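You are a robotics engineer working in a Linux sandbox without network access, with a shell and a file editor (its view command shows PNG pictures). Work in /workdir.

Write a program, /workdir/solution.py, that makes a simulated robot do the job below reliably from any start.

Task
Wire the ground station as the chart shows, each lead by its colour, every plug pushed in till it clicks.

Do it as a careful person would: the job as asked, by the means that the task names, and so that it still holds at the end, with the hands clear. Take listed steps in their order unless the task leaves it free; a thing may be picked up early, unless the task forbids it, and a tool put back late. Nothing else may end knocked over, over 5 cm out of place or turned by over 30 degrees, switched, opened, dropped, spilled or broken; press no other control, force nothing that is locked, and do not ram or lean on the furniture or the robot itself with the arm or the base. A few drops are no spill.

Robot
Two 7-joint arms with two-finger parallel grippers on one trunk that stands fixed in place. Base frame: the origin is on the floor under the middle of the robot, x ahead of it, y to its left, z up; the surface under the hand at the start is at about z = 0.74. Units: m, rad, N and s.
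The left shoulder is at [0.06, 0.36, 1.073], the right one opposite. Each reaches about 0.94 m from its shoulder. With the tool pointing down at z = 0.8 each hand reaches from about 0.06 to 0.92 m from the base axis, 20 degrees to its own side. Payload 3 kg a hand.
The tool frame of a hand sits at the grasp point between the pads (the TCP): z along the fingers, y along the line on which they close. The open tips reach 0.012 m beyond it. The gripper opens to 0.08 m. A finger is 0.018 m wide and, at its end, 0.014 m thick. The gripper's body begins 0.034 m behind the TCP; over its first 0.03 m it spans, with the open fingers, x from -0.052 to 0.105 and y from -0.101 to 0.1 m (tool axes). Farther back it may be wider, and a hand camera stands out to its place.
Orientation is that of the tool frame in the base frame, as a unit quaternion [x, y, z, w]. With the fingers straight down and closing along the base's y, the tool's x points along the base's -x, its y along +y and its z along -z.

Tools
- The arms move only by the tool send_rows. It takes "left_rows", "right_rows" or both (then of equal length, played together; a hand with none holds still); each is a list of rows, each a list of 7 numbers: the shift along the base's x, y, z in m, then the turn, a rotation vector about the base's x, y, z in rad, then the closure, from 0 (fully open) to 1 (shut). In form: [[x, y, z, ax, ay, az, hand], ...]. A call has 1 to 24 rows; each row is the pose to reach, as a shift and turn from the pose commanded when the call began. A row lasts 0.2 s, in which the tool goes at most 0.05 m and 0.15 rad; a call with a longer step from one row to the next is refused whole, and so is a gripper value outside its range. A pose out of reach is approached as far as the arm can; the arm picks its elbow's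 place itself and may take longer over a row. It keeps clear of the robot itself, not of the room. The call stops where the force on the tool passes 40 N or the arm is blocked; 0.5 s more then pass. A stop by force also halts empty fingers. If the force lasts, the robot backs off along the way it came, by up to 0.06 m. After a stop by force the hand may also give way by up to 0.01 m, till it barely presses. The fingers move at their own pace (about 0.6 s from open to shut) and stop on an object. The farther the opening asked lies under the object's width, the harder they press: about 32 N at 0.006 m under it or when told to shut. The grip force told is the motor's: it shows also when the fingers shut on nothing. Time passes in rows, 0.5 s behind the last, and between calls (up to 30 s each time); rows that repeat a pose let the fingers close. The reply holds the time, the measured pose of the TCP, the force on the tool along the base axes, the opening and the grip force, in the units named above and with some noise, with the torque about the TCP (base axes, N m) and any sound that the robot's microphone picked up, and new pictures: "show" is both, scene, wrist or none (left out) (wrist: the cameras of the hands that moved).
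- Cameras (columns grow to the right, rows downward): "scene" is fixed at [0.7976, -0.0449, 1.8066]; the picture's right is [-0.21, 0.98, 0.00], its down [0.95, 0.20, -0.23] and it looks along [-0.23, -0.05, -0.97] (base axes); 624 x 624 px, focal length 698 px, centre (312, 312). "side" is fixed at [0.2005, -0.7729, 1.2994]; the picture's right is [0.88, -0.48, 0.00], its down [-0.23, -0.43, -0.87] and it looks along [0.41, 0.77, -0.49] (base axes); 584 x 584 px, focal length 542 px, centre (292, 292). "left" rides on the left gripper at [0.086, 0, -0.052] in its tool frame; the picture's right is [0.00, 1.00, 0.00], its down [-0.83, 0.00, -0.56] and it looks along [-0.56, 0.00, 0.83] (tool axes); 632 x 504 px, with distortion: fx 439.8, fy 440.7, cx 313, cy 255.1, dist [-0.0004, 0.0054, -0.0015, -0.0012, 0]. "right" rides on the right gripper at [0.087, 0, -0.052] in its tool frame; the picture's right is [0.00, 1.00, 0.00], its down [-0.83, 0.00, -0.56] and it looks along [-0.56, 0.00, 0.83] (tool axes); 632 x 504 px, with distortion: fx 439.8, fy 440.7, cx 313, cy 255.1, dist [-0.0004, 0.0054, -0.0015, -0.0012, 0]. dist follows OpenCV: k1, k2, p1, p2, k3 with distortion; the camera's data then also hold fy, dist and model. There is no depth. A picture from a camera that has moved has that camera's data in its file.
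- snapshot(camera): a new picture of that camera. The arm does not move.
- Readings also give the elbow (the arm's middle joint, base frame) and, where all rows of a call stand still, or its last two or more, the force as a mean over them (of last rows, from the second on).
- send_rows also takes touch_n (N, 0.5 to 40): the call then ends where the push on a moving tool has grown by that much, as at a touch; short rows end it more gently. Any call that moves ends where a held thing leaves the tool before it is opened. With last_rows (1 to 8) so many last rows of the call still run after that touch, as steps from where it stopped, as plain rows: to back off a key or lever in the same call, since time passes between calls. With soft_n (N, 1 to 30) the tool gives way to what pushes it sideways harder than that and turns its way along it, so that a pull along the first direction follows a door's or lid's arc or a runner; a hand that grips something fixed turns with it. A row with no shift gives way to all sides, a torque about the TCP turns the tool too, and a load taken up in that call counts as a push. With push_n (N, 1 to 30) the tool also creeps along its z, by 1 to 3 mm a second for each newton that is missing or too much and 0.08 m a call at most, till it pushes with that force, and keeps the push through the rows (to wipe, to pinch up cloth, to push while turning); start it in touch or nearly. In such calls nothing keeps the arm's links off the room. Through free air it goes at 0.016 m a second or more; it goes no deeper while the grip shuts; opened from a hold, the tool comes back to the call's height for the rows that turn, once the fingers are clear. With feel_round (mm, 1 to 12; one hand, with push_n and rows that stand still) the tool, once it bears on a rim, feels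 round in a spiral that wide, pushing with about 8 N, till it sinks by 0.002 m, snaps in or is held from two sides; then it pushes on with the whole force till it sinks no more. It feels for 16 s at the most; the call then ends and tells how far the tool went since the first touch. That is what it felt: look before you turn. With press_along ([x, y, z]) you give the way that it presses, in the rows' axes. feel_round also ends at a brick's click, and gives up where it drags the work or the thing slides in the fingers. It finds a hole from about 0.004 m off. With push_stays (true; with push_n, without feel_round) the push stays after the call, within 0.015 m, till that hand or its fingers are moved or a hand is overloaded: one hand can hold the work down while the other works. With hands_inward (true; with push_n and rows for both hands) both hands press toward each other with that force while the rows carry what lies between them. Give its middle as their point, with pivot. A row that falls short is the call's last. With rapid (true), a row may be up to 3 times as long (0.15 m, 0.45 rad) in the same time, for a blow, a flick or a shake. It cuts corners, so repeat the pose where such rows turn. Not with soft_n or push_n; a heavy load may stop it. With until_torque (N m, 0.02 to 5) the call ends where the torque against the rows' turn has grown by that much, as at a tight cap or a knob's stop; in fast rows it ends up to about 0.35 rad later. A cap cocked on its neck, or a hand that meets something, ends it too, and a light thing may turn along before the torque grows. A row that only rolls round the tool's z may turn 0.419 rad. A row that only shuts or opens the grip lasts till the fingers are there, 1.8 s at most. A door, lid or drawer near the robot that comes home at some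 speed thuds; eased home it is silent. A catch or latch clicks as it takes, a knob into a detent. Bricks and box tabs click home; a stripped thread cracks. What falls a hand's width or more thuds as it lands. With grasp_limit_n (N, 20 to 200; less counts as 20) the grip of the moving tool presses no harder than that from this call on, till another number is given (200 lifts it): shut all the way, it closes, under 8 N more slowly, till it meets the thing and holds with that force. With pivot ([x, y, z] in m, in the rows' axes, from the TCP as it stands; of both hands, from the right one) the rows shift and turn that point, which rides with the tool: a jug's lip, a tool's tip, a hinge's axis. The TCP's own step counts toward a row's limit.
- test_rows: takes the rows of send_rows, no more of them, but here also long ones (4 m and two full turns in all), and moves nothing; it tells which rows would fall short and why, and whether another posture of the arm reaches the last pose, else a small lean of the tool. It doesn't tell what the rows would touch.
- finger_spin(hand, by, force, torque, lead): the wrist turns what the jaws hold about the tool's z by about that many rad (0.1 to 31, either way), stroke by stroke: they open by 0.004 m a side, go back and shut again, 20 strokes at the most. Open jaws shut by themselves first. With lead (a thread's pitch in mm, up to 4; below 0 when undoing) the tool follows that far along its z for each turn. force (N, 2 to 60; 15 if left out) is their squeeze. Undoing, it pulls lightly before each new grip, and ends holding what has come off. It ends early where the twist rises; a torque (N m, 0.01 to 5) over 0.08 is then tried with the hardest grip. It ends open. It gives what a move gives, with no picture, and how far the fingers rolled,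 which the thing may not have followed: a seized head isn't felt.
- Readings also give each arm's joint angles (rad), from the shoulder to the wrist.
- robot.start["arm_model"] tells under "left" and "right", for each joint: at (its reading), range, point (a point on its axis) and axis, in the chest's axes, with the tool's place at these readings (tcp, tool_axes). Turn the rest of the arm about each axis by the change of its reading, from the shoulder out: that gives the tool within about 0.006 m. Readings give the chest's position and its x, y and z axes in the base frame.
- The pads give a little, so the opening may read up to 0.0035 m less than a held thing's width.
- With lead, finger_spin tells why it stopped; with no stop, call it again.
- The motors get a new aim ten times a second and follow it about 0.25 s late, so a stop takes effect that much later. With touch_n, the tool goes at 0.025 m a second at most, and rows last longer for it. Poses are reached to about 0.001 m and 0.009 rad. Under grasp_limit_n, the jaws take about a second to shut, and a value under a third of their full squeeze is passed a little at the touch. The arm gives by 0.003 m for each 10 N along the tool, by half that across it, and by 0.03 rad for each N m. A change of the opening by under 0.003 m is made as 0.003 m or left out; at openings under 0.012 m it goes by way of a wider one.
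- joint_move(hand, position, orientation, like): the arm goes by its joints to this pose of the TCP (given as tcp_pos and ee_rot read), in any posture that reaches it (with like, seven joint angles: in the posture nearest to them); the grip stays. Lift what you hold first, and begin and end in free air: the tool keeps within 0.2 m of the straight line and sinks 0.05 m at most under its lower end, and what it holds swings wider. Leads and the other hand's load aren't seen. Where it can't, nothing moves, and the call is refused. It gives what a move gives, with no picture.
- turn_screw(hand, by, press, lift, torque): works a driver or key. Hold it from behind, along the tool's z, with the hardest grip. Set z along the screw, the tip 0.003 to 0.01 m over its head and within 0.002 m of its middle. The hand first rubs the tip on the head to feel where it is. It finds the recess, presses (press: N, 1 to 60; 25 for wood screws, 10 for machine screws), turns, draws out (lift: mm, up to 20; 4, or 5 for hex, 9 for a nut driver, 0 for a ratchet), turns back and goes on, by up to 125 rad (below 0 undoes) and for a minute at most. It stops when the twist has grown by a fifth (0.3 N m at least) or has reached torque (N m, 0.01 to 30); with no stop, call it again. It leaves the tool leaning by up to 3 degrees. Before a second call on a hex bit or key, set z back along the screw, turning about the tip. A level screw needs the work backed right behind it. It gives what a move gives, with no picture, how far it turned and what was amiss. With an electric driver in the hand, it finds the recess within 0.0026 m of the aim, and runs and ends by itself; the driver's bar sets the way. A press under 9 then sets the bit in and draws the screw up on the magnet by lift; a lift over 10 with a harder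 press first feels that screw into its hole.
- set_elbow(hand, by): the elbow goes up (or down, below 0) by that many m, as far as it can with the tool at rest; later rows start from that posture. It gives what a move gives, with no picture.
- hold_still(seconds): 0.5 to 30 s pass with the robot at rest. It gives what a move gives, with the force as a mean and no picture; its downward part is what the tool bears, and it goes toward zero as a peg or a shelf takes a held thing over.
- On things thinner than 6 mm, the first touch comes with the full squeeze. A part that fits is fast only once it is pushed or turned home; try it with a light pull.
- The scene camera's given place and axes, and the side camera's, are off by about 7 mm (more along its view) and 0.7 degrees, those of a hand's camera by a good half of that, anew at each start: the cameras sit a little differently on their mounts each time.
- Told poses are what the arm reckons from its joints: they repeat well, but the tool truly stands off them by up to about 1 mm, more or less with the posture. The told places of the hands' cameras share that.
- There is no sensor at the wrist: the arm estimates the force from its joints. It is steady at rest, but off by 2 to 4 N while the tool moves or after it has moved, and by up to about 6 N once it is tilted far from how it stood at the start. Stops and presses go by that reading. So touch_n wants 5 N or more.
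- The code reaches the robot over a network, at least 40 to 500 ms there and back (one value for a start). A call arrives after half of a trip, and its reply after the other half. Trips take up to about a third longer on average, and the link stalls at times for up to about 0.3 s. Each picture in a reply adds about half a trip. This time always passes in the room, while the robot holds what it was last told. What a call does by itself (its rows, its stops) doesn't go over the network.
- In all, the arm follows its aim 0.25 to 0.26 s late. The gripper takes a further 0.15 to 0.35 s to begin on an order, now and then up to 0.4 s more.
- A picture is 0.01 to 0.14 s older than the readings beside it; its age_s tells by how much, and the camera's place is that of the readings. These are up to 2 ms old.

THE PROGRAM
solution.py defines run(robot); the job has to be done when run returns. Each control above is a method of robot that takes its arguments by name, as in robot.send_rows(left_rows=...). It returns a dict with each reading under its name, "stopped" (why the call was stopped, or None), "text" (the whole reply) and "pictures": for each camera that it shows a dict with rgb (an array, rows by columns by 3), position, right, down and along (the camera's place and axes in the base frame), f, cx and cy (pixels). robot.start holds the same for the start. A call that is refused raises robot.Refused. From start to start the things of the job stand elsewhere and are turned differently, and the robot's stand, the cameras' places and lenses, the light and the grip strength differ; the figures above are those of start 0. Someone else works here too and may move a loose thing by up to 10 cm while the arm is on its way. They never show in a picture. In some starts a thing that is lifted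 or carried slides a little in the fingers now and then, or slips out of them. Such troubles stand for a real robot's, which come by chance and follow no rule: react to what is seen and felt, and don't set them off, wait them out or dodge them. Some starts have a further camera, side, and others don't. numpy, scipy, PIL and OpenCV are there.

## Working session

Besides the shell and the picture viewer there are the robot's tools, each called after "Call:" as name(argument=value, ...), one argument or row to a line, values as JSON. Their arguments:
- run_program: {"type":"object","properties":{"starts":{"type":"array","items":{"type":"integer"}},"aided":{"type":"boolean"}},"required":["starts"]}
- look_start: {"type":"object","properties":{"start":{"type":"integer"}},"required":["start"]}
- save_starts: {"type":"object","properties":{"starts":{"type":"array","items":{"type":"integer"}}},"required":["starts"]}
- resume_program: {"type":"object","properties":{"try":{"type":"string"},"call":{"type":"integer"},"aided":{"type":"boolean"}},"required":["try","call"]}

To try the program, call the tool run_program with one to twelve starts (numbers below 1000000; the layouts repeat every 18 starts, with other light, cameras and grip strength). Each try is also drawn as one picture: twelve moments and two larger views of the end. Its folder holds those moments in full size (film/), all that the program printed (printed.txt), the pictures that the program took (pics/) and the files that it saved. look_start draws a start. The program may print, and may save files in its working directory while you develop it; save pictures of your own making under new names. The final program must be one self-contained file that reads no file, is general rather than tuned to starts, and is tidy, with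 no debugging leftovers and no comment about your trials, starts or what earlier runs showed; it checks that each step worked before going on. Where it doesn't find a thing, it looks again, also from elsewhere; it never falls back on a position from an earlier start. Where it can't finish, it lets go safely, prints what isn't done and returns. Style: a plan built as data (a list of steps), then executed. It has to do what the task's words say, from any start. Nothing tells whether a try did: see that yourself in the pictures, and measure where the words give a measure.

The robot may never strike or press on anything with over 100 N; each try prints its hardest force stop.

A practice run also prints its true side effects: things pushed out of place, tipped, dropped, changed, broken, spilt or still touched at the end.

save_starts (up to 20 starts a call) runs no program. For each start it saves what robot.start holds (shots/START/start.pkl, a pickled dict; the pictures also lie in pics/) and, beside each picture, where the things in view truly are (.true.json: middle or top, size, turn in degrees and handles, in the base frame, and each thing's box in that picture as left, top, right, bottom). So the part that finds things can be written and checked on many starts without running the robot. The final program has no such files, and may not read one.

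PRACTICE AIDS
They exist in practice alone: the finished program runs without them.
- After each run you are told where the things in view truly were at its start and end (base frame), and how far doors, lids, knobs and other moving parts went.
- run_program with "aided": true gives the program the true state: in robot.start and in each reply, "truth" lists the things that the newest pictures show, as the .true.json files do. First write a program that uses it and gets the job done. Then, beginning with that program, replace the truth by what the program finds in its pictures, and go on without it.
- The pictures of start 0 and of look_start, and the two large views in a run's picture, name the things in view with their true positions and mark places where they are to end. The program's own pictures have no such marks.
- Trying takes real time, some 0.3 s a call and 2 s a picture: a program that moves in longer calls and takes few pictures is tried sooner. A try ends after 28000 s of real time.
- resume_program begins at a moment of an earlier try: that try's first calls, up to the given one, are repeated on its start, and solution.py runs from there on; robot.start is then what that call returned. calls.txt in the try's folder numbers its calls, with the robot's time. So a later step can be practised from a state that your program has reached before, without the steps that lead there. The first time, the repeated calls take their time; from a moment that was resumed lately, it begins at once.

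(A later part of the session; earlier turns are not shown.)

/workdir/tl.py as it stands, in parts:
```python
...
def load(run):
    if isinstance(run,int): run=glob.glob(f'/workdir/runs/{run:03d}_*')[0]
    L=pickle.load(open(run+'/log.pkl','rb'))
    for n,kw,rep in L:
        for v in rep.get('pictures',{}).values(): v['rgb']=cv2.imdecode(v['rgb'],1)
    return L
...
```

```bash
cd /workdir && cat src/dev.py && cat vz.py tr.py top.py && ls runs
```

```text
import pickle as _pickle, time as _time, builtins as _b, traceback as _tb
_real_run = run
class _Logged:
    def __init__(s, robot):
        s._r = robot; s.start = robot.start; s.Refused = robot.Refused
        s.log = [("start", {}, s.pack(robot.start))]
    def pack(s, rep):
        rep = dict(rep)
        if "pictures" in rep:
            rep["pictures"] = {c: {**v, "rgb": cv2.imencode(".png", np.asarray(v["rgb"]))[1]} for c, v in rep["pictures"].items()}
        return rep
    def __getattr__(s, name):
        f = getattr(s._r, name)
        def call(**kw):
            rep = f(**kw)
            s.log.append((name, kw, s.pack(rep)))
            if rep.get("stopped") or rep.get("heard"):
                print("   <", str(rep.get("stopped"))[:150], rep.get("heard"))
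            for h in HANDS:
                if np.linalg.norm(rep.get(h + "_force", 0)) > 12: print("   F", h, rep[h + "_force"])
            return rep
        return call
_events = []
def _fmt(job, x):
    st = job.station.get("left")
    if isinstance(x, Socket): return f"#{SOCKETS.index(x)}{job.wiring.get(x, '')}"
    if isinstance(x, Grip): return f"G({x.cost:.1f} {x.hand} {_fmt(job, x.pose)} off{x.offset*1000:.0f} {'D' if x.direct else 'shift'}{' crowded' if x.crowded else ''}{' side' if np.linalg.norm((x.entry - x.pose)[:2]) > 0.01 else ''})"
    if isinstance(x, dict): return " ".join(_fmt(job, k) + _fmt(job, v) for k, v in x.items())
    if isinstance(x, np.ndarray) and x.shape == (5,):
        l = st.to_local(x[:3]) * 1000
        return f"[{l[0]:.1f} {l[1]:.1f} {l[2]:.1f} {np.degrees(x[3]):.0f}° {np.degrees(x[4]):.1f}°]"
    if isinstance(x, (tuple, list, set)): return "(" + " ".join(filter(None, (_fmt(job, y) for y in x))) + ")"
    if isinstance(x, Scene) or callable(x): return ""
    if isinstance(x, float): return f"{x:.4f}"
    return str(x)
def _wrap(name, r):
    f = getattr(Job, name)
    def g(job, *a, **k):
        c0 = len(r.log)
        if name in ("wire", "draw_back", "reseat"): print(name.upper(), _fmt(job, a[0]))
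        out = f(job, *a, **k)
        if name not in ("wire", "draw_back", "reseat"): print(" ", name, "->", _fmt(job, out))
        plain = lambda xs: [tuple(x) if isinstance(x, (Grip, Socket)) else {SOCKETS.index(k): v for k, v in x.items()} if isinstance(x, dict) else [SOCKETS.index(k) for k in x] if isinstance(x, (set, list)) and all(isinstance(k, Socket) for k in x) else x for x in xs if not (isinstance(x, Scene) or callable(x))]
        _events.append((name, c0, len(r.log), plain(a), plain(out if type(out) is tuple else [out]),
                        {h: (job.arms.mount[h], job.station[h].origin, job.station[h].yaw) for h in job.station}, [SOCKETS.index(s) for s in job.filled]))
        return out
    setattr(Job, name, g)
def run(robot):
    r = _Logged(robot)
    out = open("trace.txt", "w")
    lines = []
    def p(*a, **k):
        _b.print(f"[{len(r.log)-1} {r.log[-1][2].get('time_s')}]", *a, file=out, flush=True)
        lines.append(" ".join(map(str, a)))
    globals()["print"] = p
    np.set_printoptions(precision=4, suppress=True, linewidth=200)
    for name in _TRACED:
        if hasattr(Job, name): _wrap(name, r)
    t = _time.time()
    try:
        _real_run(r)
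    except BaseException:
        p(_tb.format_exc()); raise
    finally:
        _pickle.dump(r.log, open("log.pkl", "wb")); _pickle.dump(_events, open("events.pkl", "wb"))
        _b.print(f"real {_time.time()-t:.0f}s cpu {_time.process_time():.0f}s;", lines[-1][:200] if lines else "", "| robot", r.log[-1][2].get("time_s"))
_TRACED = "wire draw_back reseat survey choose_grip look_closely take free_spot shift carry measure_held put_back push_home inspect".split()
_fit = fit_raised_plug
def fit_raised_plug(view, colour, guess, spread):
    p, s = _fit(view, colour, guess, spread)
    if spread is HELD: print("    held", ((p - guess) * [1e3, 1e3, 1e3, 57, 57]).round(1), round(s, 3))
    return p, s
_plan = wiring_plan
def wiring_plan(job):
    plan = _plan(job)
    print("PLAN", " ".join(s.action[0] + (_fmt(job, s.arguments[0]) if s.arguments else "") for s in plan))
    return plan
from tl import *
from core import *
def overlay(S,c,plugs,centre=None,half=None,zoom=None,size=400):
    v=S.view
    if centre is None: centre=v.project(plugs[0][:3])
    if half is None: half=int(0.035*440/np.linalg.norm(plugs[0][:3]-v.position))
    z=size/(2*half)
    M=np.array([[-z,0,size/2+z*centre[0]],[0,-z,size/2+z*centre[1]]])
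    im=cv2.warpAffine(v.rgb,M,(size,size),flags=cv2.INTER_CUBIC)
    m=cv2.warpAffine(S.masks[c].astype(np.uint8),M,(size,size),flags=cv2.INTER_NEAREST)
    im[cv2.morphologyEx(m,cv2.MORPH_GRADIENT,np.ones((2,2),np.uint8))>0]=(0,255,255)
    for p in plugs:
        for q in v.project(place(p,plug_outline(v,p))):
            cv2.circle(im,tuple(np.round(M@np.r_[q,1]).astype(int).tolist()),1,(255,0,255),-1)
    return im
WIRING=dict(zip(SOCKETS,[dict(r='red',y='yellow',g='green',w='white',b='blue')[c] for c in 'ryygwrgbwb']))
class Run:
    def __init__(s,d):
        if not d.startswith('/'): d=glob.glob(f'/workdir/runs/{d}')[0]
        s.d=d; s.L=pickle.load(open(d+'/log.pkl','rb')); s.E=pickle.load(open(d+'/events.pkl','rb'))
        s.cal=s.E[-1][5]; s.st={h:Frame(c[1],c[2]) for h,c in s.cal.items()}
    def rep(s,i):
        r=dict(s.L[i][2]); r['pictures']={k:{**v,'rgb':cv2.imdecode(v['rgb'],1)} for k,v in r.get('pictures',{}).items()}; return r
    def view(s,i,h=None):
        r=s.rep(i); h=h or [k for k in r['pictures'] if k in HANDS][0]
        return View(r,h,s.cal[h][0])
    def sight(s,i,h=None):
        v=s.view(i,h); return Sight(v,s.st[v.hand])
    def truth(s,i,c):
        out=[]
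        for t in s.L[i][2].get('truth',[]):
            if t['name']==c+' plug':
                yaw=np.radians(t['yaw']+90); p=np.array(t['centre'])
                out.append(np.r_[p+heading(yaw)*(0.024-t['size'][2]/2),yaw,np.radians(90-t['tilt'])])
        return out
    def pics(s,idx,path='v/w.png',nc=3,scale=1):
        ims=[]
        for i in idx:
            for h,p in s.rep(i)['pictures'].items():
                im=p['rgb'][::-1,::-1] if h in HANDS else p['rgb']
                ims.append(label(cv2.resize(im,None,fx=scale,fy=scale,interpolation=cv2.INTER_AREA),f'{i} {h}'))
        mont(ims,nc,path)
    def show(s,idx):
        for i in idx:
            n,kw,r=s.L[i]
            hs=[h for h in HANDS if h+'_rows' in kw] or ([kw['hand']] if 'hand' in kw else [])
            print(i,n,{k:(len(v) if 'rows' in k else v) for k,v in kw.items()},r.get('time_s'),(r.get('stopped') or '')[:90],r.get('heard') or '')
            for h in hs:
                R=Rotation.from_quat(r[h+'_ee_rot']).as_matrix(); yaw=np.arctan2(-R[0,1],R[1,1]); pitch=np.arctan2(R[:,2]@heading(yaw),-R[2,2])
                print('    ',h,(s.st[h].to_local(r[h+'_tcp_pos'])*1000).round(1),np.degrees([yaw,pitch]).round(1),'last row',np.round(kw.get(h+'_rows',[[0]])[-1],4),'F',r[h+'_force'],'w',r[h+'_width'],'q',r[h+'_joint angles'])
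            extra=[k for k in r if k not in s.L[0][2] and not k.endswith('mean force') and 'allow' not in k and k not in('truth','heard')]
            if extra: print('    ',{k:r[k] for k in extra})
            odd=[l for l in r['text'].split('\n') if l.split(':')[0] not in r and 'allow' not in l]
            if odd: print('    TEXT',odd)
import sys,re,glob
for name in sys.argv[1:]:
    name,*rng=name.split(':')
    L=open(glob.glob(f'/workdir/runs/{name}')[0]+'/trace.txt').read().split('\n')
    print('==',name); blocks=[]
    for l in L:
        if re.search(r'\] (WIRE|DRAW_BACK|RESEAT|PLAN|INSPECT 0|Step|All|Not)',l) or not blocks: blocks.append([])
        blocks[-1].append(l)
    for b in blocks:
        t='\n'.join(b); n=int(re.match(r'\[(\d+)',b[0]).group(1))
        if rng and not int(rng[0])<=n<=int(rng[1]): continue
        stops=[l for l in b if '  < ' in l and 'snap' not in l]
        if 'WIRE' in b[0] and t.count('take ->')==1 and t.count('measure_held')==1 and 'push_home -> True' in t and t.count('look_closely')==1 and not stops and not rng:
            g=re.findall(r'G\((.*?)\)\)',t)[-1]; h=re.search(r'held (\[.*)',t).group(1)
            print(b[0].split('] ')[0][1:],b[0].split()[-1],'ok',g,re.sub(r'\s+',' ',h)); continue
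        if 'INSPECT' in b[0]:
            print('INSPECT',' | '.join(re.sub(r'\s+',' ',' '.join(l.split('INSPECT ')[1].replace('[',' ').split()[:4]).replace('True','T').replace('False','F')) for l in b if 'INSPECT' in l)); continue
        for l in b:
            l=re.sub(r'stopped in row (\d+) \((\w)\w+ hand\): (the force on the tool )?',r'\2 row\1 ',l); l=re.sub(r'; the commanded pose.*?(\S+)$',r' \1',l); l=re.sub(r' +',' ',l)
            if 'inspect ->' in l or not l or ('survey' in l and len(l)>150): continue
            print('   ',l[:170])
from vz import *
def top(R,i,res=0.0013,w=0.012,us=(0.08,-0.36),vs=(0.48,-0.48)):
    U=np.arange(us[0],us[1],-res); V=np.arange(vs[0],vs[1],-res); G=grid(U,V,[w]).reshape(len(U),len(V),3)
    out=np.zeros((len(U),len(V),3),np.float32)
    for h in HANDS:
        if h not in R.L[i][2]['pictures']: continue
        v=R.view(i,h); im=v.sample(v.rgb,R.st[h].to_base(G))
        m=(im.sum(2)>0)&((G[...,1]*SIDE[h]>0)|(out.sum(2)==0))
        out[m]=im[m]
    out=np.clip(out*1.3,0,255).astype(np.uint8)
    for u in (-0.1,-0.2,-0.3): out[int((us[0]-u)/res),::6]=255
    return out
def surveys(R): return [e[1] for e in R.E if e[0]=='survey']
if __name__=='__main__':
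    ims=[]
    for a in sys.argv[1:]:
        n,*idx=a.split(':'); R=Run(n); S=surveys(R)
        for k in idx:
            i=S[int(k)] if int(k)<0 else min(S,key=lambda s:abs(s-int(k)))
            ims.append(label(top(R,i),f'{n} {i}'))
    mont(ims,2,'v/w.png')
002_start0
003_start0
004_start0
005_start1
005_start10
005_start13
005_start15
005_start17
005_start2
005_start3
005_start4
005_start7
005_start9
006_start0
006_start3
007_start0
007_start15
007_start3
007_start9
```

View /workdir/start0/pics/000_scene.png

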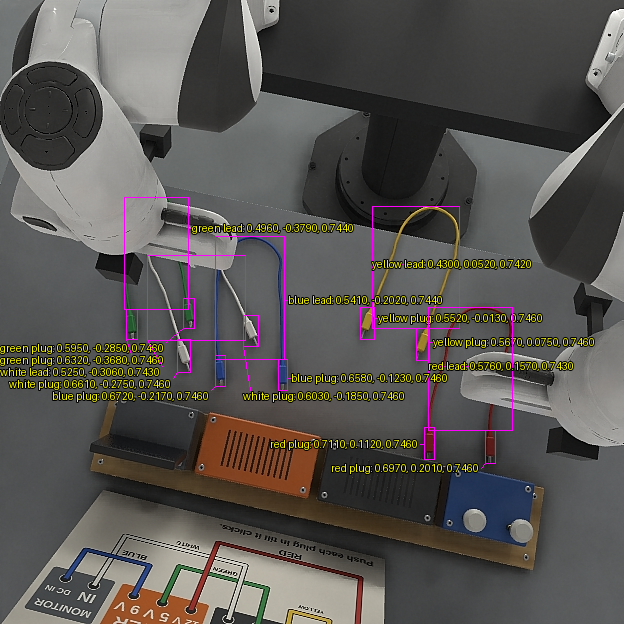

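```bash
cd /workdir && python3 tr.py 007_start0 007_start15 007_start9 007_start3 | cut -c1-190
```

```text
== 007_start0
    [7 19.8] PLAN d#7blue w#5red w#0red w#1yellow w#2yellow w#3green w#6green w#4white w#8white w#9blue w#7blue i
    [7 19.8] DRAW_BACK #7blue
    [8 22.7] survey -> (#7blue[-83.5 -79.5 5.9 14° -0.4°])
    [8 22.7] choose_grip -> (G(2.0 right [-85.4 -79.9 14.8 14° 3.0°] off2 shift))
    [9 26.9] look_closely -> ([-82.8 -81.3 5.9 14° -2.8°])
    [9 26.9] choose_grip -> (G(2.0 right [-84.8 -81.8 14.8 14° 3.0°] off2 shift))
    [12 34.9] take -> True
    [12 34.9] free_spot -> [-83.6 -128.8 14.8 20° 3.0°]
    [17 47.8] shift -> True
    [17 47.8] WIRE #5red
    [18 50.8] survey -> (#5red[-29.8 154.6 5.9 9° -0.5°])
    [18 50.8] choose_grip -> (G(1.7 left [-41.6 152.8 19.0 9° 11.0°] off12 D))
    [19 54.5] look_closely -> ([-28.3 153.8 6.4 9° -2.4°])
    [19 54.5] choose_grip -> (G(4.7 left [-67.8 147.5 13.3 4° 3.0°] off40 shift))
    [22 62.3] take -> True
    [22 62.3] free_spot -> [-120.0 131.8 13.3 -5° 3.0°]
    [27 75.2] shift -> True
    [28 77.8] survey -> (#5red[-81.6 129.7 6.0 -2° -0.1°])
    [28 77.8] choose_grip -> (G(0.5 right [-83.6 129.8 14.8 -2° 3.0°] off2 D))
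    [29 82.3] look_closely -> ([-81.0 128.4 5.9 -2° -1.5°])
    [29 82.3] choose_grip -> (G(0.5 right [-83.0 128.5 14.8 -2° 3.0°] off2 D))
    [32 90.1] take -> True
    [34 102.5] carry -> True
    [34 102.5] held [-0.1 0.2 0.9 -0.1 1.5] 0.113
    [34 102.5] measure_held -> [-18.5 -33.9 49.7 -0° 3.6°]
    [36 109.8] < r row4 it sank and bears again, or is held from two sides snap
    [39 114.9] push_home -> True
    [39 114.9] WIRE #0red
    [40 117.9] survey -> (#0red[-43.3 241.6 6.0 34° -1.0°])
    [40 117.9] choose_grip -> (G(2.0 left [-53.2 234.9 19.0 16° 11.0°] off12 D))
    [41 122.0] look_closely -> ([-41.8 241.1 6.3 35° -2.3°])
    [41 122.0] choose_grip -> (G(4.9 left [-87.3 208.8 13.3 30° 3.0°] off56 shift))
    [44 130.1] take -> True
    [44 130.1] free_spot -> [-132.3 242.2 13.3 15° 3.0°]
    [48 147.8] shift -> True
    [49 151.2] survey -> (#0red[-93.0 269.0 6.0 57° -0.4°])
    [49 151.2] choose_grip -> (G(1.0 left [-96.9 263.2 15.0 39° 3.0°] off7 D))
    [50 156.6] look_closely -> ([-92.2 268.6 6.3 57° -3.1°])
    [50 156.6] choose_grip -> (G(0.8 left [-93.3 266.9 15.0 39° 3.0°] off2 D))
    [53 164.7] take -> True
    [54 171.1] carry -> True
    [54 171.1] held [-0. 0.2 0.5 0.2 2. ] 0.114
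    [54 171.1] measure_held -> [-17.1 262.2 49.7 0° 5.0°]
    [56 179.1] < l row4 it sank and bears again, or is held from two sides snap
    [59 184.2] push_home -> True
59 184.2 #1yellow ok 3.1 left [-188.7 118.9 15.0 -8° 3.0°] off12 D crowded side [ 0.6 0.1 -0.8 -0.2 0.1] 0.094
69 227.1 #2yellow ok 0.3 left [-188.9 29.6 15.0 -34° 3.0°] off2 D [-0.3 0.1 1. -0.2 2.3] 0.109
81 266.8 #3green ok 3.9 right [-152.1 -246.2 17.8 24° 3.0°] off7 D crowded side [ 0.1 -0. 0.1 -0.1 2.1] 0.107
92 320.6 #6green ok 0.9 right [-108.4 -296.7 14.8 -52° 3.0°] off2 D [0.8 0.2 0.5 0.2 4.3] 0.11
    [104 363.9] WIRE #4white
    [105 367.1] survey -> (#4white[-142.1 -143.3 5.9 38° -0.1°])
    [105 367.1] choose_grip -> (G(5.0 right [-192.8 -182.3 13.1 39° 3.0°] off64 shift))
    [106 371.3] look_closely -> ([-139.6 -143.8 5.9 37° -2.5°])
    [106 371.3] choose_grip -> (G(4.9 right [-184.2 -177.6 13.1 37° 3.0°] off56 shift))
    [109 379.5] take -> True
    [109 379.5] free_spot -> [-234.3 -120.8 13.1 20° 3.0°]
    [111 386.7] < r row3 changed by as much as was asked None
    [113 397.5] shift -> True
    [114 400.7] survey -> (#4white[-180.7 -102.5 5.9 21° -0.1°])
    [114 400.7] choose_grip -> (G(5.5 right [-187.3 -105.0 17.8 3° 3.0°] off7 D crowded side))
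    [115 404.7] look_closely -> ([-178.5 -104.3 6.5 23° -1.3°])
    [115 404.7] choose_grip -> (G(4.8 right [-180.3 -105.0 17.8 23° 3.0°] off2 D crowded side))
    [118 413.5] take -> True
    [120 426.3] carry -> True
    [120 426.3] held [ 0.8 -0.1 1.1 -0.1 1.2] 0.095
    [120 426.3] measure_held -> [-20.6 34.3 52.1 -0° 3.4°]
    [122 433.3] < r row4 it sank and bears again, or is held from two sides snap
    [124 442.5] push_home -> True
124 442.5 #8white ok 0.0 right [-82.7 -234.6 14.8 1° 3.0°] off2 D [-0.3 0.5 0.8 0.4 1.7] 0.077
    [135 476.1] WIRE #9blue
    [136 479.2] survey -> (#9blue[-70.4 -170.6 5.8 0° -1.0°])
    [136 479.2] choose_grip -> (G(0.5 right [-72.4 -170.6 17.8 0° 3.0°] off2 D))
    [137 483.1] look_closely -> ([-66.9 -171.3 5.5 1° -6.5°])
    [137 483.1] choose_grip -> (G(0.6 right [-73.9 -171.4 17.8 1° 3.0°] off7 D))
    [140 491.3] take -> True
    [141 499.7] carry -> True
    [141 499.7] held [-0.3 0.1 3.4 -0.2 -1.1] 0.107
    [141 499.7] measure_held -> [-24.0 -262.8 51.3 -0° 9.6°]
    [143 512.0] < r row4 it sank and bears again, or is held from two sides None
    [144 514.8] held [-0.9 0.2 3.5 0.1 -2. ] 0.107
    [144 514.8] measure_held -> [-23.7 -263.1 51.0 -0° 10.4°]
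    [146 522.3] < r row4 it sank and bears again, or is held from two sides snap
    [149 527.3] push_home -> True
149 527.3 #7blue ok 0.0 right [-89.2 -125.7 14.8 -4° 3.0°] off2 D [0.4 0.4 0.6 0.1 0.8] 0.118
INSPECT 0 T 0.123 1.7 | 1 T 0.112 4.9 | 2 T 0.09 2.8 | 5 T 0.146 -1.8 | 6 T 0.143 6. | 7 T 0.108 1.9 | 3 T 0.106 1.5 | 4 T 0.101 2.4 | 8 T 0.09 3. | 9 T 0.116 2.4
    [165 580.5] All plugs are in.
== 007_start15
    [8 20.7] PLAN w#9blue w#7blue w#1yellow w#2yellow w#8white w#4white w#3green w#6green w#5red w#0red i
8 20.7 #9blue ok 0.1 right [-81.4 -50.3 14.1 -2° 3.0°] off2 D [-0.2 -0.2 1. 0.3 1.5] 0.104
20 60.8 #7blue ok 0.2 right [-82.4 40.0 14.1 15° 3.0°] off2 D [ 0.1 -0.2 0.8 0.4 1.2] 0.109
32 99.3 #1yellow ok 0.5 left [-54.0 219.8 16.0 -11° 11.0°] off7 D [ 2.2 0.1 -0.7 0. 2.6] 0.097
43 129.7 #2yellow ok 0.3 left [-66.6 130.4 18.0 -11° 3.0°] off2 D [-0.3 0.4 0.4 -0.1 1.6] 0.11
54 158.9 #8white ok 0.7 right [-79.9 -120.3 14.1 -20° 3.0°] off2 D crowded side [-1.6 -0.1 1.4 0.5 5.3] 0.072
    [64 198.2] WIRE #4white
    [65 200.7] survey -> (#4white[-70.9 -66.4 5.1 59° -0.4°])
    [65 200.7] choose_grip -> (G(5.6 right [-98.6 -114.4 12.4 31° 3.0°] off56 shift))
    [66 205.5] look_closely -> ([-71.1 -68.0 5.2 59° -1.9°])
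    [66 205.5] choose_grip -> (G(5.6 right [-96.1 -108.9 12.4 37° 3.0°] off48 shift))
    [68 211.8] < r row9 passed its limit at 40 N (the readings are from after the stop) None
    [69 213.1] take -> True
    [69 213.1] free_spot -> [-125.7 -40.3 12.4 -2° 3.0°]
    [73 230.4] shift -> True
    [74 232.9] survey -> (#4white[-84.1 -26.4 5.0 32° -1.0°])
    [74 232.9] choose_grip -> (G(0.3 left [-85.8 -27.5 15.0 32° 3.0°] off2 D))
    [75 236.7] look_closely -> ([-83.4 -28.4 6.4 31° -4.2°])
    [75 236.7] choose_grip -> (G(0.3 left [-85.1 -29.5 15.0 31° 3.0°] off2 D))
    [78 243.9] take -> True
    [79 251.4] carry -> True
    [79 251.4] held [-1.6 0. 1.9 0.1 1.4] 0.077
    [79 251.4] measure_held -> [-17.0 34.4 48.6 -0° 5.8°]
    [81 258.0] < l row4 it sank and bears again, or is held from two sides snap
    [84 262.6] push_home -> True
84 262.6 #3green ok 0.4 right [-160.8 -250.0 14.1 25° 3.0°] off2 D [ 0.5 -0.1 1. 0.1 1.2] 0.097
96 308.0 #6green ok 0.5 right [-126.9 -293.1 17.1 -71° 3.0°] off2 D [-1.4 -0. 0.7 -0.3 1.3] 0.106
    [108 348.9] WIRE #5red
    [110 354.3] survey -> (#5red[82.0 346.7 5.9 30° -1.3°])
    [110 354.3] choose_grip -> (G(7.0 left [-73.4 297.9 14.3 12° 11.0°] off168 shift))
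    [111 361.0] look_closely -> ([82.4 346.8 5.8 31° -2.4°])
    [111 361.0] choose_grip -> (G(7.0 left [-73.5 297.8 14.3 13° 11.0°] off168 shift))
    [114 373.8] take -> True
    [114 373.8] free_spot -> [-275.9 187.0 14.3 13° 11.0°]
    [118 395.9] shift -> True
    [119 398.5] survey -> (#5red[-121.9 246.9 5.9 43° -0.0°])
    [119 398.5] choose_grip -> (G(0.6 left [-123.3 245.5 15.0 43° 3.0°] off2 D))
    [120 402.2] look_closely -> ([-121.1 247.3 6.2 44° -2.6°])
    [120 402.2] choose_grip -> (G(0.2 left [-122.5 245.9 15.0 44° 3.0°] off2 D))
    [123 409.5] take -> True
    [125 426.5] carry -> True
    [125 426.5] held [-0.2 -0.1 1.5 0.1 2.7] 0.104
    [125 426.5] measure_held -> [-16.8 -33.5 48.9 -0° 3.9°]
    [127 433.3] < l row4 it sank and bears again, or is held from two sides snap
    [130 437.9] push_home -> True
130 437.9 #0red ok 1.0 left [-96.0 338.9 15.0 88° 3.0°] off2 D [ 0.1 -0. 1.8 0.2 2.6] 0.101
INSPECT 0 T 0.13 1.4 | 1 T 0.116 4.2 | 2 T 0.096 3.1 | 5 T 0.114 1.9 | 6 T 0.137 2.2 | 7 T 0.127 2. | 3 T 0.11 1.7 | 4 T 0.108 3. | 8 T 0.101 2.8 | 9 T 0.12 1.4
    [147 494.6] All plugs are in.
== 007_start9
    [7 18.4] PLAN w#9blue w#7blue w#2yellow w#1yellow w#8white w#4white w#3green w#6green w#5red w#0red i
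7 18.4 #9blue ok 0.1 right [-88.6 -60.1 14.9 14° 3.0°] off2 D [-0.1 0.3 0.3 0.2 5.5] 0.108
19 58.0 #7blue ok 1.0 right [-110.0 20.7 17.9 40° 3.0°] off2 D [-0.2 0.2 1.1 0.4 1.2] 0.116
31 95.2 #2yellow ok 0.3 left [-89.0 143.6 15.0 36° 3.0°] off7 D [0.8 0.2 1. 0.4 2.6] 0.092
42 126.8 #1yellow ok 0.1 left [-137.8 220.2 15.0 34° 3.0°] off2 D [-0.3 -0.1 0.5 0.4 1.5] 0.111
53 160.2 #8white ok 0.1 right [-94.2 -101.5 14.9 1° 3.0°] off2 D [ 0.1 0. -0. 0.1 3.6] 0.08
64 195.0 #4white ok 0.1 left [-93.6 -11.5 15.0 10° 3.0°] off2 D [-0.1 0.4 1.2 0.2 2.4] 0.091
75 228.3 #3green ok 0.5 right [-106.6 -299.1 14.9 -28° 3.0°] off2 D [0.2 0.1 1.7 0.2 2. ] 0.091
    [87 275.4] WIRE #6green
    [88 278.4] survey -> (#6green[-161.4 -303.9 5.9 -83° -0.3°])
    [88 278.4] choose_grip -> (G(0.5 right [-162.3 -297.0 14.9 -83° 3.0°] off7 D))
    [89 283.5] look_closely -> ([-160.1 -306.0 5.9 -83° -2.9°])
    [89 283.5] choose_grip -> (G(0.3 right [-160.3 -304.0 14.9 -83° 3.0°] off2 D))
    [92 291.0] take -> True
    [94 306.2] carry -> True
    [94 306.2] held [ 0.1 -0.1 0.5 -0.9 1.6] 0.099
    [94 306.2] measure_held -> [-17.9 -84.9 50.3 -0° 4.8°]
    [96 320.1] < r row4 it sank and bears again, or is held from two sides None
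    [97 322.8] held [ 0.1 -0.2 0.3 -0.2 -0.6] 0.096
    [97 322.8] measure_held -> [-18.0 -85.1 51.2 -0° 5.5°]
    [99 330.0] < r row4 it sank and bears again, or is held from two sides snap
    [102 334.8] push_home -> True
102 334.8 #5red ok 0.8 left [-50.3 280.7 19.0 -30° 11.0°] off2 D [-0.2 -0. 1.4 -0.4 2.8] 0.116
    [114 378.8] WIRE #0red
    [115 381.8] survey -> (#0red[-8.5 345.4 6.0 56° -0.5°])
    [115 381.8] choose_grip -> (G(16.5 left [-96.8 222.0 14.3 24° 11.0°] off152 shift crowded side))
    [116 388.5] look_closely -> ([-7.3 344.6 5.9 56° -2.9°])
    [116 388.5] choose_grip -> (G(16.5 left [-96.3 221.9 14.3 28° 11.0°] off152 shift crowded side))
    [118 399.5] < l row10 changed by as much as was asked None
    [118 399.5] take -> False
    [121 412.7] survey -> (#0red[-13.8 336.5 5.9 59° -1.3°])
    [121 412.7] choose_grip -> (G(14.5 left [-112.7 202.3 13.3 18° 3.0°] off168 shift crowded side))
    [122 419.7] look_closely -> ([-13.4 335.8 5.9 60° -2.6°])
    [122 419.7] choose_grip -> (G(14.1 left [-112.7 202.1 13.3 15° 3.0°] off168 shift crowded side))
    [124 431.2] < l row10 changed by as much as was asked None
    [124 431.2] take -> False
    [127 444.4] survey -> (#0red[-21.6 320.5 5.8 63° -0.9°])
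    [127 444.4] choose_grip -> (G(15.9 left [-124.5 190.8 13.3 13° 3.0°] off168 shift crowded side))
    [128 450.9] look_closely -> ([-20.7 319.5 5.9 63° -2.4°])
    [128 450.9] choose_grip -> (G(15.5 left [-124.5 190.2 14.3 13° 11.0°] off168 shift crowded side))
    [130 462.1] < l row9 changed by as much as was asked None
    [130 462.1] take -> False
    [133 475.2] survey -> (#0red[-23.6 316.5 6.0 58° -1.0°])
    [133 475.2] choose_grip -> (G(16.8 left [-100.8 215.0 14.3 31° 11.0°] off128 shift crowded side))
    [134 481.8] look_closely -> ([-22.8 315.9 5.8 58° -2.1°])
    [134 481.8] choose_grip -> (G(16.3 left [-100.8 215.2 14.3 31° 11.0°] off128 shift crowded side))
    [137 494.0] take -> True
    [137 494.0] free_spot -> [-238.0 135.3 14.3 31° 11.0°]
    [141 513.7] shift -> True
    [142 516.5] survey -> (#0red[-128.3 198.7 5.9 23° -0.3°])
    [142 516.5] choose_grip -> (G(7.0 left [-248.1 101.7 13.3 64° 3.0°] off160 shift))
    [143 520.4] look_closely -> ([-127.4 197.9 6.3 23° -2.6°])
    [143 520.4] choose_grip -> (G(6.0 left [-138.4 193.2 18.0 5° 3.0°] off12 D crowded side))
    [145 526.0] < l row6 changed by as much as was asked None
    [145 526.0] take -> False
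    [147 536.1] Step wire failed: the red plug didn't go into RECEIVER DC IN
INSPECT 0 F -0.0 -0.1 | 1 T 0.12 4.1 | 2 T 0.101 3.1 | 5 T 0.133 -1.1 | 6 T 0.129 1.5 | 7 T 0.106 1.6 | 3 T 0.108 1.9 | 4 T 0.117 3.4 | 8 T 0.098 3.1 | 9 T 0.118 2.
    [152 550.9] PLAN w#0red i
    [152 550.9] WIRE #0red
    [153 552.9] survey -> (#0red[-128.4 198.9 6.0 24° 0.0°])
    [153 552.9] choose_grip -> (G(6.0 left [-248.3 101.9 13.3 65° 3.0°] off160 shift))
    [154 556.6] look_closely -> ([-127.0 198.1 6.3 24° -2.9°])
    [154 556.6] choose_grip -> (G(6.0 left [-248.1 102.0 13.3 65° 3.0°] off160 shift))
    [156 561.0] take -> False
    [159 571.9] survey -> (#0red[-128.4 198.6 5.9 24° 0.1°])
    [159 571.9] choose_grip -> (G(7.5 left [-134.8 195.8 15.0 6° 3.0°] off7 D crowded side))
    [160 576.1] look_closely -> ([-127.2 197.8 6.2 24° -1.7°])
    [160 576.1] choose_grip -> (G(6.1 left [-129.0 197.0 18.0 6° 3.0°] off2 D crowded side))
    [163 584.7] take -> True
    [164 593.1] carry -> True
    [164 593.1] held [ 0.7 0.1 0. -0.1 2. ] 0.111
    [164 593.1] measure_held -> [-17.7 262.4 53.5 0° 3.3°]
    [166 600.2] < l row4 it sank and bears again, or is held from two sides snap
    [168 609.1] push_home -> True
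INSPECT 0 T 0.13 1.8 | 1 T 0.121 4.1 | 2 T 0.101 2.9 | 5 T 0.132 -0.7 | 6 T 0.131 1.7 | 7 T 0.108 2.1 | 3 T 0.108 1.3 | 4 T 0.118 2.6 | 8 T 0.096 3. | 9 T 0.118 1.8
    [173 625.3] All plugs are in.
== 007_start3
    [7 16.0] PLAN d#9blue d#7blue w#1yellow w#2yellow w#3green w#4white w#6green w#8white w#5red w#0red w#9blue w#7blue i
    [7 16.0] DRAW_BACK #9blue
    [8 18.4] survey -> (#9blue[-67.0 -65.2 5.9 3° -0.9°])
    [8 18.4] choose_grip -> (G(2.1 right [-69.0 -65.3 14.3 3° 3.0°] off2 shift))
    [9 21.9] look_closely -> ([-65.6 -63.0 5.3 4° -2.0°])
    [9 21.9] choose_grip -> (G(2.1 right [-67.6 -63.2 14.3 4° 3.0°] off2 shift))
    [12 28.8] take -> True
    [12 28.8] free_spot -> [-122.8 -167.7 14.3 0° 3.0°]
    [17 43.5] shift -> True
    [17 43.5] DRAW_BACK #7blue
    [18 46.0] survey -> (#7blue[-75.2 29.2 5.3 4° -1.3°])
    [18 46.0] choose_grip -> (G(2.1 left [-77.2 29.0 15.0 4° 3.0°] off2 shift))
    [19 49.4] look_closely -> ([-71.6 27.1 6.1 4° -1.5°])
    [19 49.4] choose_grip -> (G(2.1 left [-73.6 26.9 15.0 4° 3.0°] off2 shift))
    [22 56.4] take -> True
    [22 56.4] free_spot -> [-122.0 2.0 15.0 -0° 3.0°]
    [27 68.0] shift -> True
27 68.0 #1yellow ok 0.1 left [-138.8 173.8 15.0 -33° 3.0°] off2 D [ 0.3 -0.1 -0. -0.1 1.4] 0.093
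38 99.9 #2yellow ok 0.1 left [-188.2 98.7 15.0 -33° 3.0°] off2 D [-1.2 0.2 0.2 -0.2 3.7] 0.093
49 133.9 #3green ok 0.9 right [-112.4 -280.1 15.3 38° 11.0°] off2 D [ 0.5 -0.1 1. 0.5 1.7] 0.094
61 177.9 #4white ok 0.4 right [-63.1 -123.8 14.3 -1° 3.0°] off2 D [-0. -0.3 1.2 0.6 2. ] 0.082
    [73 212.8] WIRE #6green
    [74 215.7] survey -> (#6green[-71.6 -284.0 5.2 -73° -0.9°])
    [74 215.7] choose_grip -> (G(12.3 left [-105.5 -177.6 14.3 -63° 11.0°] off112 shift crowded))
    [74 215.7] look_closely -> ([-71.6 -284.0 5.2 -73° -0.9°])
    [74 215.7] choose_grip -> (G(12.3 left [-105.5 -177.6 14.3 -63° 11.0°] off112 shift crowded))
    [75 221.9] F left [-5.8, 26.9, 0.7]
    [75 221.9] F right [6.9, -26.0, -0.5]
    [75 221.9] take -> False
    [76 223.1] F left [-6.2, 25.4, 0.5]
    [76 223.1] F right [6.8, -25.1, 0.2]
    [77 224.1] < l row1 changed by as much as was asked (hand on the other arm) None
    [80 234.2] survey -> (#6green[-71.6 -284.0 5.1 -73° -0.1°])
    [80 234.2] choose_grip -> (G(15.8 right [-101.7 -184.6 13.6 -50° 11.0°] off104 shift crowded))
    [81 239.3] look_closely -> ([-70.1 -288.0 5.4 -73° -2.7°])
    [81 239.3] choose_grip -> (G(10.3 right [-103.8 -181.4 12.6 -50° 3.0°] off112 shift crowded))
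    [83 246.1] < r row9 changed by as much as was asked None
    [84 247.2] take -> True
    [84 247.2] free_spot -> [-154.1 -113.1 12.6 -50° 3.0°]
    [86 252.9] < r row2 changed by as much as was asked None
    [88 263.0] shift -> True
    [89 265.6] survey -> (#6green[-97.7 -202.7 5.3 -59° -0.0°])
    [89 265.6] choose_grip -> (G(6.1 right [-103.9 -192.4 18.3 -41° 11.0°] off12 D crowded side))
    [90 270.0] look_closely -> ([-95.1 -206.3 5.4 -58° -2.5°])
    [90 270.0] choose_grip -> (G(5.1 right [-101.4 -196.1 14.3 -40° 3.0°] off12 D crowded side))
    [93 277.9] take -> True
    [94 287.2] carry -> True
    [94 287.2] held [ 7.2 -1.1 7.7 -3. 0.4] 0.049
    [94 287.2] measure_held -> [-35.7 -83.1 43.1 0° 4.4°]
    [96 294.6] < r row4 it sank and bears again, or is held from two sides snap
    [98 303.6] push_home -> True
98 303.6 #8white ok 0.7 right [-66.2 -212.0 14.3 -11° 3.0°] off2 D [-1.7 -0.2 1.5 0.8 4.4] 0.075
109 332.9 #5red ok 0.4 left [-92.7 274.2 15.0 -15° 3.0°] off2 D [ 1.2 0.3 0.2 -0.1 2.8] 0.087
    [121 374.9] WIRE #0red
    [122 377.7] survey -> (#0red[-67.1 348.7 6.0 59° -1.3°])
    [122 377.7] choose_grip -> (G(3.3 left [-68.2 347.0 16.0 -103° 11.0°] off2 shift))
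    [123 382.6] look_closely -> ([-67.2 350.3 6.4 59° -2.6°])
    [123 382.6] choose_grip -> (G(3.0 left [-68.2 348.6 15.0 -103° 3.0°] off2 shift))
    [127 395.0] take -> True
    [127 395.0] free_spot -> [-221.9 105.3 15.0 -142° 3.0°]
    [128 397.3] < l row4 changed by as much as was asked None
    [131 401.6] < l row2 changed by as much as was asked None
    [132 402.7] < l row1 changed by as much as was asked None
    [133 411.1] shift -> False
    [134 415.3] survey -> (#0red[-80.2 329.2 6.0 76° -1.4°])
    [134 415.3] choose_grip -> (G(1.0 left [-80.6 327.2 15.0 94° 3.0°] off2 D))
    [135 420.1] look_closely -> ([-80.4 330.6 6.3 75° -4.7°])
    [135 420.1] choose_grip -> (G(1.0 left [-80.9 328.6 15.0 93° 3.0°] off2 D))
    [138 427.3] take -> True
    [140 435.6] carry -> True
    [140 435.6] held [0.6 0.1 0.4 0.7 2.7] 0.102
    [140 435.6] measure_held -> [-17.6 262.0 49.9 -0° 6.0°]
    [142 442.1] < l row4 it sank and bears again, or is held from two sides snap
    [145 446.4] push_home -> True
145 446.4 #9blue ok 0.9 right [-170.7 -103.4 17.3 -12° 3.0°] off2 D crowded [ 0.2 -0.1 0.4 0.5 0.5] 0.107
    [156 487.1] WIRE #7blue
    [157 489.8] survey -> (#7blue[4.1 -265.1 5.5 1° 1.4°])
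    [157 489.8] choose_grip -> (G(5.3 right [-90.3 -252.6 12.6 -17° 3.0°] off96 shift))
    [158 494.5] look_closely -> None
    [159 497.4] survey -> (#7blue[4.1 -265.0 5.5 1° 1.5°])
    [159 497.4] choose_grip -> (G(5.3 right [-90.4 -252.8 12.6 -17° 3.0°] off96 shift))
    [160 502.1] look_closely -> None
    [161 504.9] survey -> (#7blue[4.1 -264.9 5.5 0° 1.5°])
    [161 504.9] choose_grip -> (G(5.3 right [-90.2 -252.0 12.6 -18° 3.0°] off96 shift))
    [162 509.7] look_closely -> None
    [163 512.5] survey -> (#7blue[4.1 -264.7 5.4 1° 1.9°])
    [163 512.5] choose_grip -> (G(5.2 right [-82.6 -254.8 12.6 -17° 3.0°] off88 shift))
    [164 517.2] look_closely -> None
    [165 520.1] survey -> (#7blue[4.2 -265.1 5.5 1° 1.9°])
    [165 520.1] choose_grip -> (G(5.3 right [-90.1 -252.5 12.6 -17° 3.0°] off96 shift))
    [166 524.9] look_closely -> None
    [166 524.9] Step wire failed: the blue plug didn't go into POWER 9 V
INSPECT 0 T 0.127 1. | 1 T 0.121 3.4 | 2 T 0.108 3.5 | 5 T 0.123 1.6 | 6 T 0.134 2.7 | 7 F 0.001 0.2 | 3 T 0.112 0.6 | 4 T 0.115 1.8 | 8 T 0.1 2.8 | 9 T 0.118 2.
    [171 539.3] PLAN w#7blue i
    [171 539.3] WIRE #7blue
    [172 541.0] survey -> (#7blue[-122.6 3.7 5.3 25° 0.2°])
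    [172 541.0] choose_grip -> (G(1.4 right [-133.5 -1.4 14.3 25° 3.0°] off12 D crowded side))
    [173 544.5] look_closely -> ([-119.3 0.6 5.1 23° -0.8°])
    [173 544.5] choose_grip -> (G(0.8 right [-121.2 -0.2 14.3 23° 3.0°] off2 D crowded side))
    [175 549.5] < r row6 changed by as much as was asked None
    [175 549.5] take -> False
    [178 561.7] survey -> (#7blue[-122.0 5.1 5.4 31° 0.3°])
    [178 561.7] choose_grip -> (G(3.4 right [-132.3 -1.0 14.3 31° 3.0°] off12 D crowded side))
    [179 565.1] look_closely -> ([-119.1 2.4 5.0 30° -1.3°])
    [179 565.1] choose_grip -> (G(3.0 right [-125.1 -1.2 14.3 30° 3.0°] off7 D crowded side))
    [181 570.0] < r row6 changed by as much as was asked None
    [181 570.0] take -> False
    [184 582.5] survey -> (#7blue[-121.1 5.8 5.4 33° 0.7°])
    [184 582.5] choose_grip -> (G(5.4 right [-131.1 -0.8 14.3 33° 3.0°] off12 D crowded side))
    [185 586.0] look_closely -> ([-118.7 2.2 5.2 32° -1.0°])
    [185 586.0] choose_grip -> (G(5.0 right [-124.6 -1.5 14.3 32° 3.0°] off7 D crowded side))
    [187 591.2] < r row7 changed by as much as was asked None
    [187 591.2] take -> False
    [190 603.6] survey -> (#7blue[4.3 -265.1 5.5 1° 2.0°])
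    [190 603.6] choose_grip -> (G(5.2 right [-82.8 -256.9 12.6 -13° 3.0°] off88 shift))
    [191 608.2] look_closely -> None
    [192 611.1] survey -> (#7blue[3.9 -265.1 5.5 0° 1.4°])
    [192 611.1] choose_grip -> (G(5.2 right [-83.3 -256.6 12.6 -13° 3.0°] off88 shift))
    [193 615.7] look_closely -> None
    [193 615.7] Step wire failed: the blue plug didn't go into POWER 9 V
INSPECT 0 T 0.128 1.2 | 1 T 0.119 3.7 | 2 T 0.106 3.9 | 5 T 0.134 -1.8 | 6 T 0.137 2.7 | 7 F 0.001 1.9 | 3 T 0.113 0.8 | 4 T 0.114 1.8 | 8 T 0.101 3. | 9 T 0.119 2.3
    [198 629.9] PLAN w#7blue i
    [198 629.9] WIRE #7blue
    [199 631.5] survey -> (#7blue[4.1 -264.9 5.6 0° 1.6°])
    [199 631.5] choose_grip -> (G(5.2 right [-82.9 -256.2 12.6 -13° 3.0°] off88 shift))
    [200 636.0] look_closely -> None
    [201 638.9] survey -> (#7blue[4.0 -265.0 5.5 0° 1.1°])
    [201 638.9] choose_grip -> (G(5.2 right [-83.2 -257.0 12.6 -18° 3.0°] off88 shift))
    [202 644.3] look_closely -> None
    [203 647.2] survey -> (#7blue[3.9 -264.7 5.6 1° 1.4°])
    [203 647.2] choose_grip -> (G(5.2 right [-83.3 -256.5 12.6 -17° 3.0°] off88 shift))
    [204 652.6] look_closely -> None
    [205 655.4] survey -> (#7blue[3.9 -265.1 5.5 -0° 1.7°])
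    [205 655.4] choose_grip -> (G(5.2 right [-83.1 -256.3 12.6 -14° 3.0°] off88 shift))
    [206 660.0] look_closely -> None
    [207 663.1] survey -> (#7blue[3.9 -265.4 5.5 1° 1.6°])
    [207 663.1] choose_grip -> (G(5.2 right [-83.3 -257.0 12.6 -13° 3.0°] off88 shift))
    [208 667.8] look_closely -> None
    [208 667.8] Step wire failed: the blue plug didn't go into POWER 9 V
INSPECT 0 T 0.128 1.2 | 1 T 0.121 3.7 | 2 T 0.106 3.7 | 5 T 0.124 1.3 | 6 T 0.136 3.1 | 7 F 0.001 -0. | 3 T 0.112 1. | 4 T 0.114 2. | 8 T 0.1 3. | 9 T 0.118 2.1
    [213 682.0] PLAN w#7blue i
    [213 682.0] WIRE #7blue
    [214 683.6] survey -> (#7blue[3.7 -265.1 5.5 0° 1.4°])
    [214 683.6] choose_grip -> (G(5.2 right [-83.4 -257.1 12.6 -18° 3.0°] off88 shift))
    [215 688.1] look_closely -> None
    [216 691.0] survey -> (#7blue[3.8 -265.1 5.5 0° 1.3°])
    [216 691.0] choose_grip -> (G(5.2 right [-83.4 -256.6 12.6 -13° 3.0°] off88 shift))
    [217 695.6] look_closely -> None
    [218 698.4] survey -> (#7blue[4.1 -264.7 5.4 1° 1.6°])
    [218 698.4] choose_grip -> (G(5.2 right [-83.2 -256.8 12.6 -12° 3.0°] off88 shift))
    [219 703.0] look_closely -> None
    [220 705.9] survey -> (#7blue[3.9 -264.9 5.5 0° 1.3°])
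    [220 705.9] choose_grip -> (G(5.2 right [-83.3 -256.3 12.6 -13° 3.0°] off88 shift))
    [221 710.7] look_closely -> None
    [222 713.6] survey -> (#7blue[4.0 -265.0 5.4 0° 1.5°])
    [222 713.6] choose_grip -> (G(5.2 right [-83.2 -257.1 12.6 -14° 3.0°] off88 shift))
    [223 718.3] look_closely -> None
    [223 718.3] Step wire failed: the blue plug didn't go into POWER 9 V
INSPECT 0 T 0.13 0.8 | 1 T 0.121 3.3 | 2 T 0.109 3.3 | 5 T 0.123 1. | 6 T 0.136 2.6 | 7 F 0.001 0.1 | 3 T 0.112 0.6 | 4 T 0.113 1.7 | 8 T 0.099 2. | 9 T 0.118 1.1
    [228 734.2] Not wired: POWER 9 V
```

```bash
cd /workdir && python3 top.py 007_start9:10:60:100:140:170:-1 && python3 -c "
import pickle,numpy as np
L=pickle.load(open('lay.pkl','rb'))
for k,v in L.items(): print(k,{i:tuple((np.array(p)*1000).round().astype(int).tolist()) for i,p in sorted(v.items())})
"
```

```text
0 {0: (-43, 242), 1: (-173, 116), 2: (-189, 28), 3: (-147, -244), 4: (-138, -144), 5: (-29, 153), 6: (-110, -327), 7: (-83, -82), 8: (-81, -234), 9: (-69, -176)}
1 {0: (-87, 300), 1: (-35, 170), 2: (-78, 90), 3: (-25, -287), 4: (-108, -110), 5: (-68, 212), 6: (-34, -377), 7: (-50, -67), 8: (-121, -195), 9: (-28, -155)}
2 {0: (-48, 319), 1: (-97, 183), 2: (-170, 100), 3: (-156, -180), 4: (-28, -91), 5: (-97, 243), 6: (-118, -262), 7: (-29, 80), 8: (-36, -181), 9: (-64, -3)}
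3 {0: (-66, 360), 1: (-135, 171), 2: (-185, 96), 3: (-110, -280), 4: (-58, -124), 5: (-90, 273), 6: (-54, -351), 7: (-71, 26), 8: (-60, -214), 9: (-65, -64)}
4 {0: (-9, 426), 1: (-68, 178), 2: (-111, 99), 3: (-64, -239), 4: (-125, -96), 5: (29, 345), 6: (-66, -329), 7: (-39, 43), 8: (-148, -172), 9: (-35, -47)}
7 {0: (-59, 355), 1: (-144, 219), 2: (-114, 135), 3: (-117, -159), 4: (-88, -111), 5: (-75, 268), 6: (-64, -244), 7: (-38, 74), 8: (-94, -203), 9: (-85, -2)}
9 {0: (-4, 357), 1: (-135, 221), 2: (-82, 148), 3: (-105, -300), 4: (-91, -11), 5: (-49, 279), 6: (-147, -380), 7: (-111, 25), 8: (-90, -102), 9: (-87, -60)}
10 {0: (-165, 373), 1: (-133, 162), 2: (-151, 85), 3: (-202, -246), 4: (-90, -158), 5: (-141, 286), 6: (-157, -314), 7: (-54, 32), 8: (-46, -237), 9: (-82, -53)}
13 {0: (-63, 385), 1: (-71, 100), 2: (-77, 10), 3: (-148, -278), 4: (-31, -134), 5: (-50, 296), 6: (-153, -368), 7: (-105, 61), 8: (-78, -211), 9: (-100, -14)}
15 {0: (36, 423), 1: (-46, 217), 2: (-63, 129), 3: (-161, -250), 4: (-60, -5), 5: (82, 346), 6: (-124, -332), 7: (-81, 39), 8: (-73, -94), 9: (-80, -51)}
17 {0: (-81, 316), 1: (-125, 187), 2: (-76, 111), 3: (-80, -281), 4: (-44, -127), 5: (-25, 246), 6: (-75, -371), 7: (-109, -2), 8: (-83, -208), 9: (-131, -90)}
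```

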